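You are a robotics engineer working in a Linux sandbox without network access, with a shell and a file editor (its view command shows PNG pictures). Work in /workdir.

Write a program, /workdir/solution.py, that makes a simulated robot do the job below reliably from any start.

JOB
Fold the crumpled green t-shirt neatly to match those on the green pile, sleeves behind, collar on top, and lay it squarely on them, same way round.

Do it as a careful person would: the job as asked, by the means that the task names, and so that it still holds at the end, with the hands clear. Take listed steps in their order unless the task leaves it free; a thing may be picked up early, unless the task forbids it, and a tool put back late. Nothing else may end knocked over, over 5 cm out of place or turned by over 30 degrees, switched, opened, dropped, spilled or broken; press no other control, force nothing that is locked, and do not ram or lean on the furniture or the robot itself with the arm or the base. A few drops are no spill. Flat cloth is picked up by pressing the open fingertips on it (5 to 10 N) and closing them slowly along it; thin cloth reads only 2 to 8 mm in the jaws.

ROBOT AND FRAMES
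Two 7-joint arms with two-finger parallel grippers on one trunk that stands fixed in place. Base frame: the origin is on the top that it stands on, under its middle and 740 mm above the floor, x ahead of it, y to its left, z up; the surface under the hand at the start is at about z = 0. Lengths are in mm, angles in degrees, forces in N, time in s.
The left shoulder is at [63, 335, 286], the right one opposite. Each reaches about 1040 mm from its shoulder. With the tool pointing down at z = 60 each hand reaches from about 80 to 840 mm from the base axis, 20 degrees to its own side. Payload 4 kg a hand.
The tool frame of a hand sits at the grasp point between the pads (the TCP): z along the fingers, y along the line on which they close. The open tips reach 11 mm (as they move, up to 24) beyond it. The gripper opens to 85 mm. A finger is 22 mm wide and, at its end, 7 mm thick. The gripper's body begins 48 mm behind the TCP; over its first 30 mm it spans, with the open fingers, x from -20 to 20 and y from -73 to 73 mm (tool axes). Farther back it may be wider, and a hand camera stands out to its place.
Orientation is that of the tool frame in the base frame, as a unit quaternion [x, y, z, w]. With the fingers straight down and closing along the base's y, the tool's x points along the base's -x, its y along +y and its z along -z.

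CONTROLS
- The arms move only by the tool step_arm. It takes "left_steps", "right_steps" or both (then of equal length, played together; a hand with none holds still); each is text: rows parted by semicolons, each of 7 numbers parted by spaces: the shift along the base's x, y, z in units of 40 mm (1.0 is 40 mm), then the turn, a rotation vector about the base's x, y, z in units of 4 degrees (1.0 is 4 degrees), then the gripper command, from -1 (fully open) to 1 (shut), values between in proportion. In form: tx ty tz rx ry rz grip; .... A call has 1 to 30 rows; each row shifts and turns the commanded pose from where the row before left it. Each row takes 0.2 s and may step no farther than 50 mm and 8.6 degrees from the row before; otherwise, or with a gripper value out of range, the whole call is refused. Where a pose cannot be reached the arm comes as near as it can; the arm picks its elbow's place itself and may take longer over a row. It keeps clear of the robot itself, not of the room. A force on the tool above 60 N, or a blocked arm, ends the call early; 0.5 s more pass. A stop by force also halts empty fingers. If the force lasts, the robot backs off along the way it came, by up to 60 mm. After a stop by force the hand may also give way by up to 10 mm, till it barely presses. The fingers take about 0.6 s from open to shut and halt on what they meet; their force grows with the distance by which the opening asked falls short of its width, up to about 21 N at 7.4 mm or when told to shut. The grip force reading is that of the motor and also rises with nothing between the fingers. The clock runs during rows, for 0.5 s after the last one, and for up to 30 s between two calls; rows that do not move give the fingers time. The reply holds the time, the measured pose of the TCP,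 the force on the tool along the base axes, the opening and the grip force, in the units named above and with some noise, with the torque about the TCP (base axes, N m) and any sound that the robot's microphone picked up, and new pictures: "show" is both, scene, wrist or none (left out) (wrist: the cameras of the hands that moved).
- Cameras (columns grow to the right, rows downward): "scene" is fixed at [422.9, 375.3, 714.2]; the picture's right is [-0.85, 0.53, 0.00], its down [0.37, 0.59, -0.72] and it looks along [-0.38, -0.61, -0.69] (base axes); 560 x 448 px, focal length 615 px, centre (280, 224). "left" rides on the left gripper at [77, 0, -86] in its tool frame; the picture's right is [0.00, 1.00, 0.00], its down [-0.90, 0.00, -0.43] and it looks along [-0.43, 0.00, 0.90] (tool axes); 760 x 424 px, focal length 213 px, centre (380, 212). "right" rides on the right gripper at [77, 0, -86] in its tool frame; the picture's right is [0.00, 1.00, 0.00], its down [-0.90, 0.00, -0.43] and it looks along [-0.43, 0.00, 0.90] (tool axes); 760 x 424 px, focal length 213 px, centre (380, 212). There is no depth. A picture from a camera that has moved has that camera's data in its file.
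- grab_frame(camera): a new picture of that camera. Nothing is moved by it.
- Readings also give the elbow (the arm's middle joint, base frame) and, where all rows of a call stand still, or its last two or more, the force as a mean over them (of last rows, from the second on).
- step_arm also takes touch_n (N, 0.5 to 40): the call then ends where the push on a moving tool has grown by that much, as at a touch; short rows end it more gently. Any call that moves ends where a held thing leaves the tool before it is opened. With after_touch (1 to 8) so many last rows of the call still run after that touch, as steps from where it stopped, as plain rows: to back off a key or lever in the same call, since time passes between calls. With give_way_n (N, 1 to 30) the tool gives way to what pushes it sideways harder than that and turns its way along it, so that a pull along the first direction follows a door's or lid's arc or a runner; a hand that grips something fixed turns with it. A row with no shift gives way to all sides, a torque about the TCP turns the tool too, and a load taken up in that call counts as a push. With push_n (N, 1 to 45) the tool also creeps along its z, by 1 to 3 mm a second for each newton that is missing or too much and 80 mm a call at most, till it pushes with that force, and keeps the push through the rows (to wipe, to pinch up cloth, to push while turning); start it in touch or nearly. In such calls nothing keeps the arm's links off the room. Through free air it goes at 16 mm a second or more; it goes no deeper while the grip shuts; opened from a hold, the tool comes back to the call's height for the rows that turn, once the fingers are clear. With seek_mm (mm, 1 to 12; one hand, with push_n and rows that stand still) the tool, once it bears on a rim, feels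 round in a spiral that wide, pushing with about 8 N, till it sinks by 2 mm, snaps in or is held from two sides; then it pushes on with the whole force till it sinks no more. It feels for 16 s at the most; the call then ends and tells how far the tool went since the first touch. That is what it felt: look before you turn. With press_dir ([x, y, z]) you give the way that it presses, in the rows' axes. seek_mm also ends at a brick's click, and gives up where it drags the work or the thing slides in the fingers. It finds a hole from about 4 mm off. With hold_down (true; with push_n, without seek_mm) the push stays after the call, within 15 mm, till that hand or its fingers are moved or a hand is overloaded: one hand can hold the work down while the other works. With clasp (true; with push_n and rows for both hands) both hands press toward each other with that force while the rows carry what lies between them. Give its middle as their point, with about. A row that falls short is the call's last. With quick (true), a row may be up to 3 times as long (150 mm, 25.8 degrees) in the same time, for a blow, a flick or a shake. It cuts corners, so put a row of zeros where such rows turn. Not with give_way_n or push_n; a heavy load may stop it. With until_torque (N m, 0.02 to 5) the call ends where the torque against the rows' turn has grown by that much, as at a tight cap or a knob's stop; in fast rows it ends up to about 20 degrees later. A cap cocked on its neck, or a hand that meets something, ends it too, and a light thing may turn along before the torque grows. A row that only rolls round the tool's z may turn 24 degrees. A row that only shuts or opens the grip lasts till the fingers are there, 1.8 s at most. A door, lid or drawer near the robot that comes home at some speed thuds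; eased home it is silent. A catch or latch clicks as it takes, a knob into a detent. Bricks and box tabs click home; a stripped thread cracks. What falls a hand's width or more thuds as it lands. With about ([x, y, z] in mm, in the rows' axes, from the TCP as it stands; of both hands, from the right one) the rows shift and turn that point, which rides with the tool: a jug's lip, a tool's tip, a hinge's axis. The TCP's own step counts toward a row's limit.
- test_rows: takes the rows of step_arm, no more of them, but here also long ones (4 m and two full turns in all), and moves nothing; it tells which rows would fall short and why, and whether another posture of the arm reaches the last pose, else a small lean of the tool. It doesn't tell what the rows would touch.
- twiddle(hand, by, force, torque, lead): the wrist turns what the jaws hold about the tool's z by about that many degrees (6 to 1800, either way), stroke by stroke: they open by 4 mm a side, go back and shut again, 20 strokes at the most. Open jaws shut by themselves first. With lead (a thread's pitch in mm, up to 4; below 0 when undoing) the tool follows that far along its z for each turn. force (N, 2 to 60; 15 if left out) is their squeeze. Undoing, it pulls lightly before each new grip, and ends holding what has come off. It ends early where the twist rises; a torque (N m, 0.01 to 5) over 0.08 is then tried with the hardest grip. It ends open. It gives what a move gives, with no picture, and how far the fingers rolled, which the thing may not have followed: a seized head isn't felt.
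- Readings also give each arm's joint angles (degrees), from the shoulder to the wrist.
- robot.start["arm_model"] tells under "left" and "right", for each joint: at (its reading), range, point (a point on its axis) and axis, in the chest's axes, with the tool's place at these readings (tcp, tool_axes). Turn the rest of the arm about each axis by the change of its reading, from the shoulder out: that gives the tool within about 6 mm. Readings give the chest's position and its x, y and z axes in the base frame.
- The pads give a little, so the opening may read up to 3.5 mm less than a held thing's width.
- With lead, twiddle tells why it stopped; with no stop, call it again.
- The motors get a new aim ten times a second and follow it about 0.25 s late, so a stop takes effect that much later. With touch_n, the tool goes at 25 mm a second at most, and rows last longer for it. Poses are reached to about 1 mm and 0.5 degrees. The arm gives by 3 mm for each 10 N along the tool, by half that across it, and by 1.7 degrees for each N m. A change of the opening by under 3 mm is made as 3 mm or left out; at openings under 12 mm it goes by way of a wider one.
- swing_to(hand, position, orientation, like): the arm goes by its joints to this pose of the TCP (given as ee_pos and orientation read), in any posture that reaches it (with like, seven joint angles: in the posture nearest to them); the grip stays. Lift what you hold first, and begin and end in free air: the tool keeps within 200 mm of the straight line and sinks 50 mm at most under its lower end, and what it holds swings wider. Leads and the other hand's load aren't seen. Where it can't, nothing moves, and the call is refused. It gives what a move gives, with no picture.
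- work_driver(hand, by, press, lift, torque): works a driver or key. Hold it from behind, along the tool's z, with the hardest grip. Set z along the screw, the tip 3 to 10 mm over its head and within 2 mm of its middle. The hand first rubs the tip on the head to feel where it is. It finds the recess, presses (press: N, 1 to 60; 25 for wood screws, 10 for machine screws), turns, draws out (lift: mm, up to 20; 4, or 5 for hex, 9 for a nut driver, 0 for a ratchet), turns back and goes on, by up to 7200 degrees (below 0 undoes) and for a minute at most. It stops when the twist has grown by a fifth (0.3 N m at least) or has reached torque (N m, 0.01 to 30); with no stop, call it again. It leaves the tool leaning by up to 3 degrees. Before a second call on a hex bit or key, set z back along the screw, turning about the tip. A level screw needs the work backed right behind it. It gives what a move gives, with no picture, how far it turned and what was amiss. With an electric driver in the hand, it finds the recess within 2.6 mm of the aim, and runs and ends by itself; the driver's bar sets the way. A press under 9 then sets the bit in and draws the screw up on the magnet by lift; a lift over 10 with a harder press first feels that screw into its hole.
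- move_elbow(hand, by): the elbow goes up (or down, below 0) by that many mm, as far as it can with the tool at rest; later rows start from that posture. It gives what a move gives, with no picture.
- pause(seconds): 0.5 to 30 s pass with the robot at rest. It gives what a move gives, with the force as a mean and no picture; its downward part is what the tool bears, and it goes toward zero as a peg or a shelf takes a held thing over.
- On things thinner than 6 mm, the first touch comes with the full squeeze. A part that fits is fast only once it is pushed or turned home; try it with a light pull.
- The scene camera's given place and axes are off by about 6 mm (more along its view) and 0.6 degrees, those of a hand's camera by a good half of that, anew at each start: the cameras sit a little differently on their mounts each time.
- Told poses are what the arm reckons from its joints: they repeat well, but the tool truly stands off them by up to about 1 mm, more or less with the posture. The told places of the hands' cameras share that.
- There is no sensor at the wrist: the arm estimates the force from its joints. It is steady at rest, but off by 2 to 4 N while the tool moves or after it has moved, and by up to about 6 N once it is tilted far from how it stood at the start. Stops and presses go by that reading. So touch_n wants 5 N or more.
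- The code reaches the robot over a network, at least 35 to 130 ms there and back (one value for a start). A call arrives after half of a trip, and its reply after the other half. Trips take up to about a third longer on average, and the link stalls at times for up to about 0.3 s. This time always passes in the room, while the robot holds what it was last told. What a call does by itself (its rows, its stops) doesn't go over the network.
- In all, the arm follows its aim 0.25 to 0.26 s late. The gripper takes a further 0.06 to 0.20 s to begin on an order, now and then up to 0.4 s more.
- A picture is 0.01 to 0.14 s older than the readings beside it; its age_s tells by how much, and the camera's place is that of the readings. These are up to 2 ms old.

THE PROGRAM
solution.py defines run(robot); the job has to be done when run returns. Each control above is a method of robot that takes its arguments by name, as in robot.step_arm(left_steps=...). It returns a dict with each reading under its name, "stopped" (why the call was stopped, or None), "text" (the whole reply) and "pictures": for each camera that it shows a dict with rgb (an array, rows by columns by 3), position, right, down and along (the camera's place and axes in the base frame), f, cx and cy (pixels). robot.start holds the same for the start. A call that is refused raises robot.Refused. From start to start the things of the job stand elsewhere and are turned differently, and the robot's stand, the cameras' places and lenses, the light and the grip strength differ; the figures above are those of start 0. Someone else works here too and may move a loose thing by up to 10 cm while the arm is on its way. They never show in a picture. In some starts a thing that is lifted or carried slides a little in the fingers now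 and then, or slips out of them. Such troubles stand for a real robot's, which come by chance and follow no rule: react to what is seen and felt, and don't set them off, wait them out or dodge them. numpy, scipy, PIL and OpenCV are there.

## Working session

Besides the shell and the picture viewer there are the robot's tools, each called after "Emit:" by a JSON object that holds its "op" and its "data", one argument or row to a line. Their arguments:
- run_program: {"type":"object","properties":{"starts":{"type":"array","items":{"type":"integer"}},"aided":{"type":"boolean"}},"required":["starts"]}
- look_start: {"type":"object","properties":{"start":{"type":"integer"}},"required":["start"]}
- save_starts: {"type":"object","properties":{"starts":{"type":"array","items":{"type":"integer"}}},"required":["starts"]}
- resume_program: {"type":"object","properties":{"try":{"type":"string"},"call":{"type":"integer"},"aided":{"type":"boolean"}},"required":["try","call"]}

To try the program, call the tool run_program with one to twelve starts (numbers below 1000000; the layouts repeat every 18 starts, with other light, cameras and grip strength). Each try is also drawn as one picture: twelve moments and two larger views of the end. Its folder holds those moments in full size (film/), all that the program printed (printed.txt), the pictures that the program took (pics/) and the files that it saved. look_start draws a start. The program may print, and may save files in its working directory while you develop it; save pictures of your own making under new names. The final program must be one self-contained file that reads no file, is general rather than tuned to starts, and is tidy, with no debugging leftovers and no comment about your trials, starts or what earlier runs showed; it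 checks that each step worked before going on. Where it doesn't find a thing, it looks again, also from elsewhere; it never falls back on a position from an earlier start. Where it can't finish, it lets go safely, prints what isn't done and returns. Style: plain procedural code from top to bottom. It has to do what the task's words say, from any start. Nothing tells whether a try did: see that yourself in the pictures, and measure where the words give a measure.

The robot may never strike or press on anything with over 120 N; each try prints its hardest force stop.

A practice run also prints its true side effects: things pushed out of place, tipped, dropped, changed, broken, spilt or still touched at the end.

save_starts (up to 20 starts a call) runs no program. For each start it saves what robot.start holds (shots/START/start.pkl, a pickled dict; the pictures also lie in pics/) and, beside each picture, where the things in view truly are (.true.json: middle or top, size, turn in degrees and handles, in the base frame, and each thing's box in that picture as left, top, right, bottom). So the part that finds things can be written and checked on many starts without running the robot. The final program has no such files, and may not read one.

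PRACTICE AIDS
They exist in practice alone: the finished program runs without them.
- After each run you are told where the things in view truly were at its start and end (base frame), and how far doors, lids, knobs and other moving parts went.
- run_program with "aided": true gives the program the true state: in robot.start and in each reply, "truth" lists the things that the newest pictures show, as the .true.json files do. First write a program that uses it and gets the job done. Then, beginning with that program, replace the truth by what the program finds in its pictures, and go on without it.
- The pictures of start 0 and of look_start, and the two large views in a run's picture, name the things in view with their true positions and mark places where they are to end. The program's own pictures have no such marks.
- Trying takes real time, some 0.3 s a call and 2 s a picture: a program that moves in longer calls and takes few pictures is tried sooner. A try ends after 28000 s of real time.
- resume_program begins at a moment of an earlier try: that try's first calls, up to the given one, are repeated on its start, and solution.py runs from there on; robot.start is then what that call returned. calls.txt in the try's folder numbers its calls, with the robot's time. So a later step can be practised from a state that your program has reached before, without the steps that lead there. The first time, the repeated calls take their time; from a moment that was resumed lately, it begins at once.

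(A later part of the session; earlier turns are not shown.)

View /workdir/v/a.png

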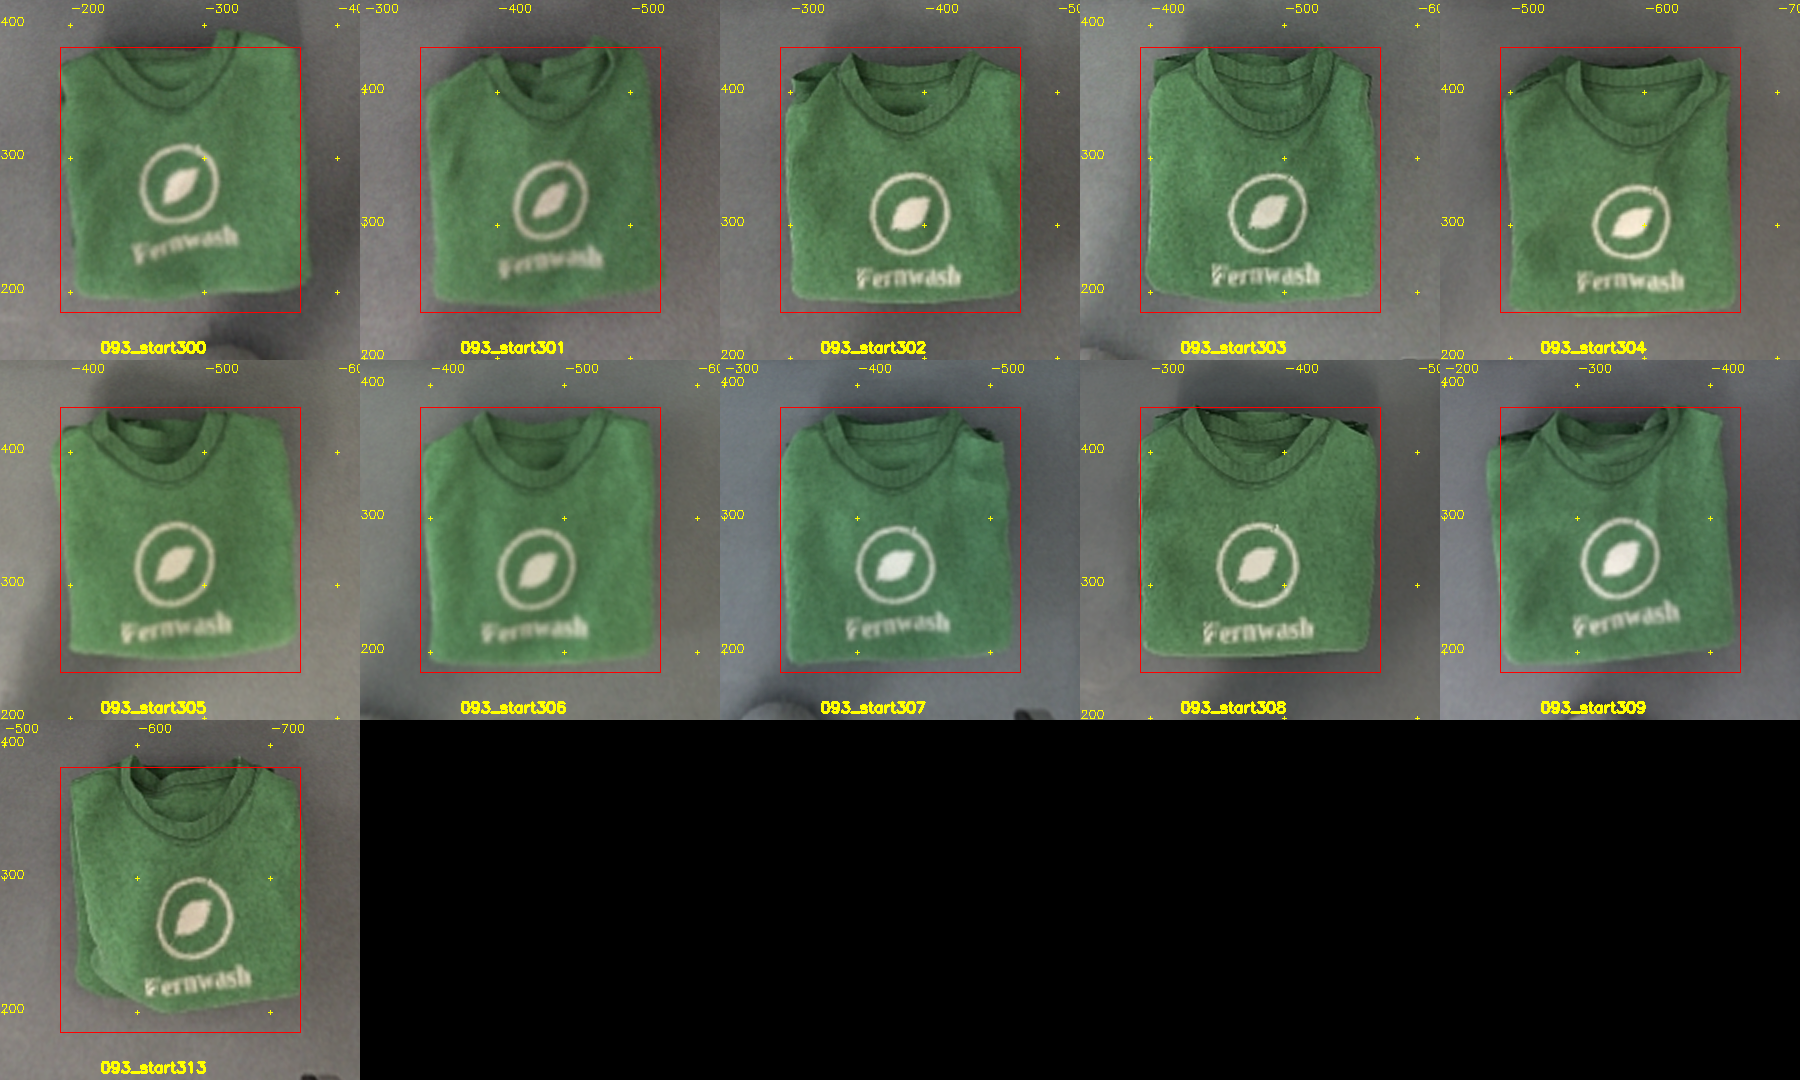

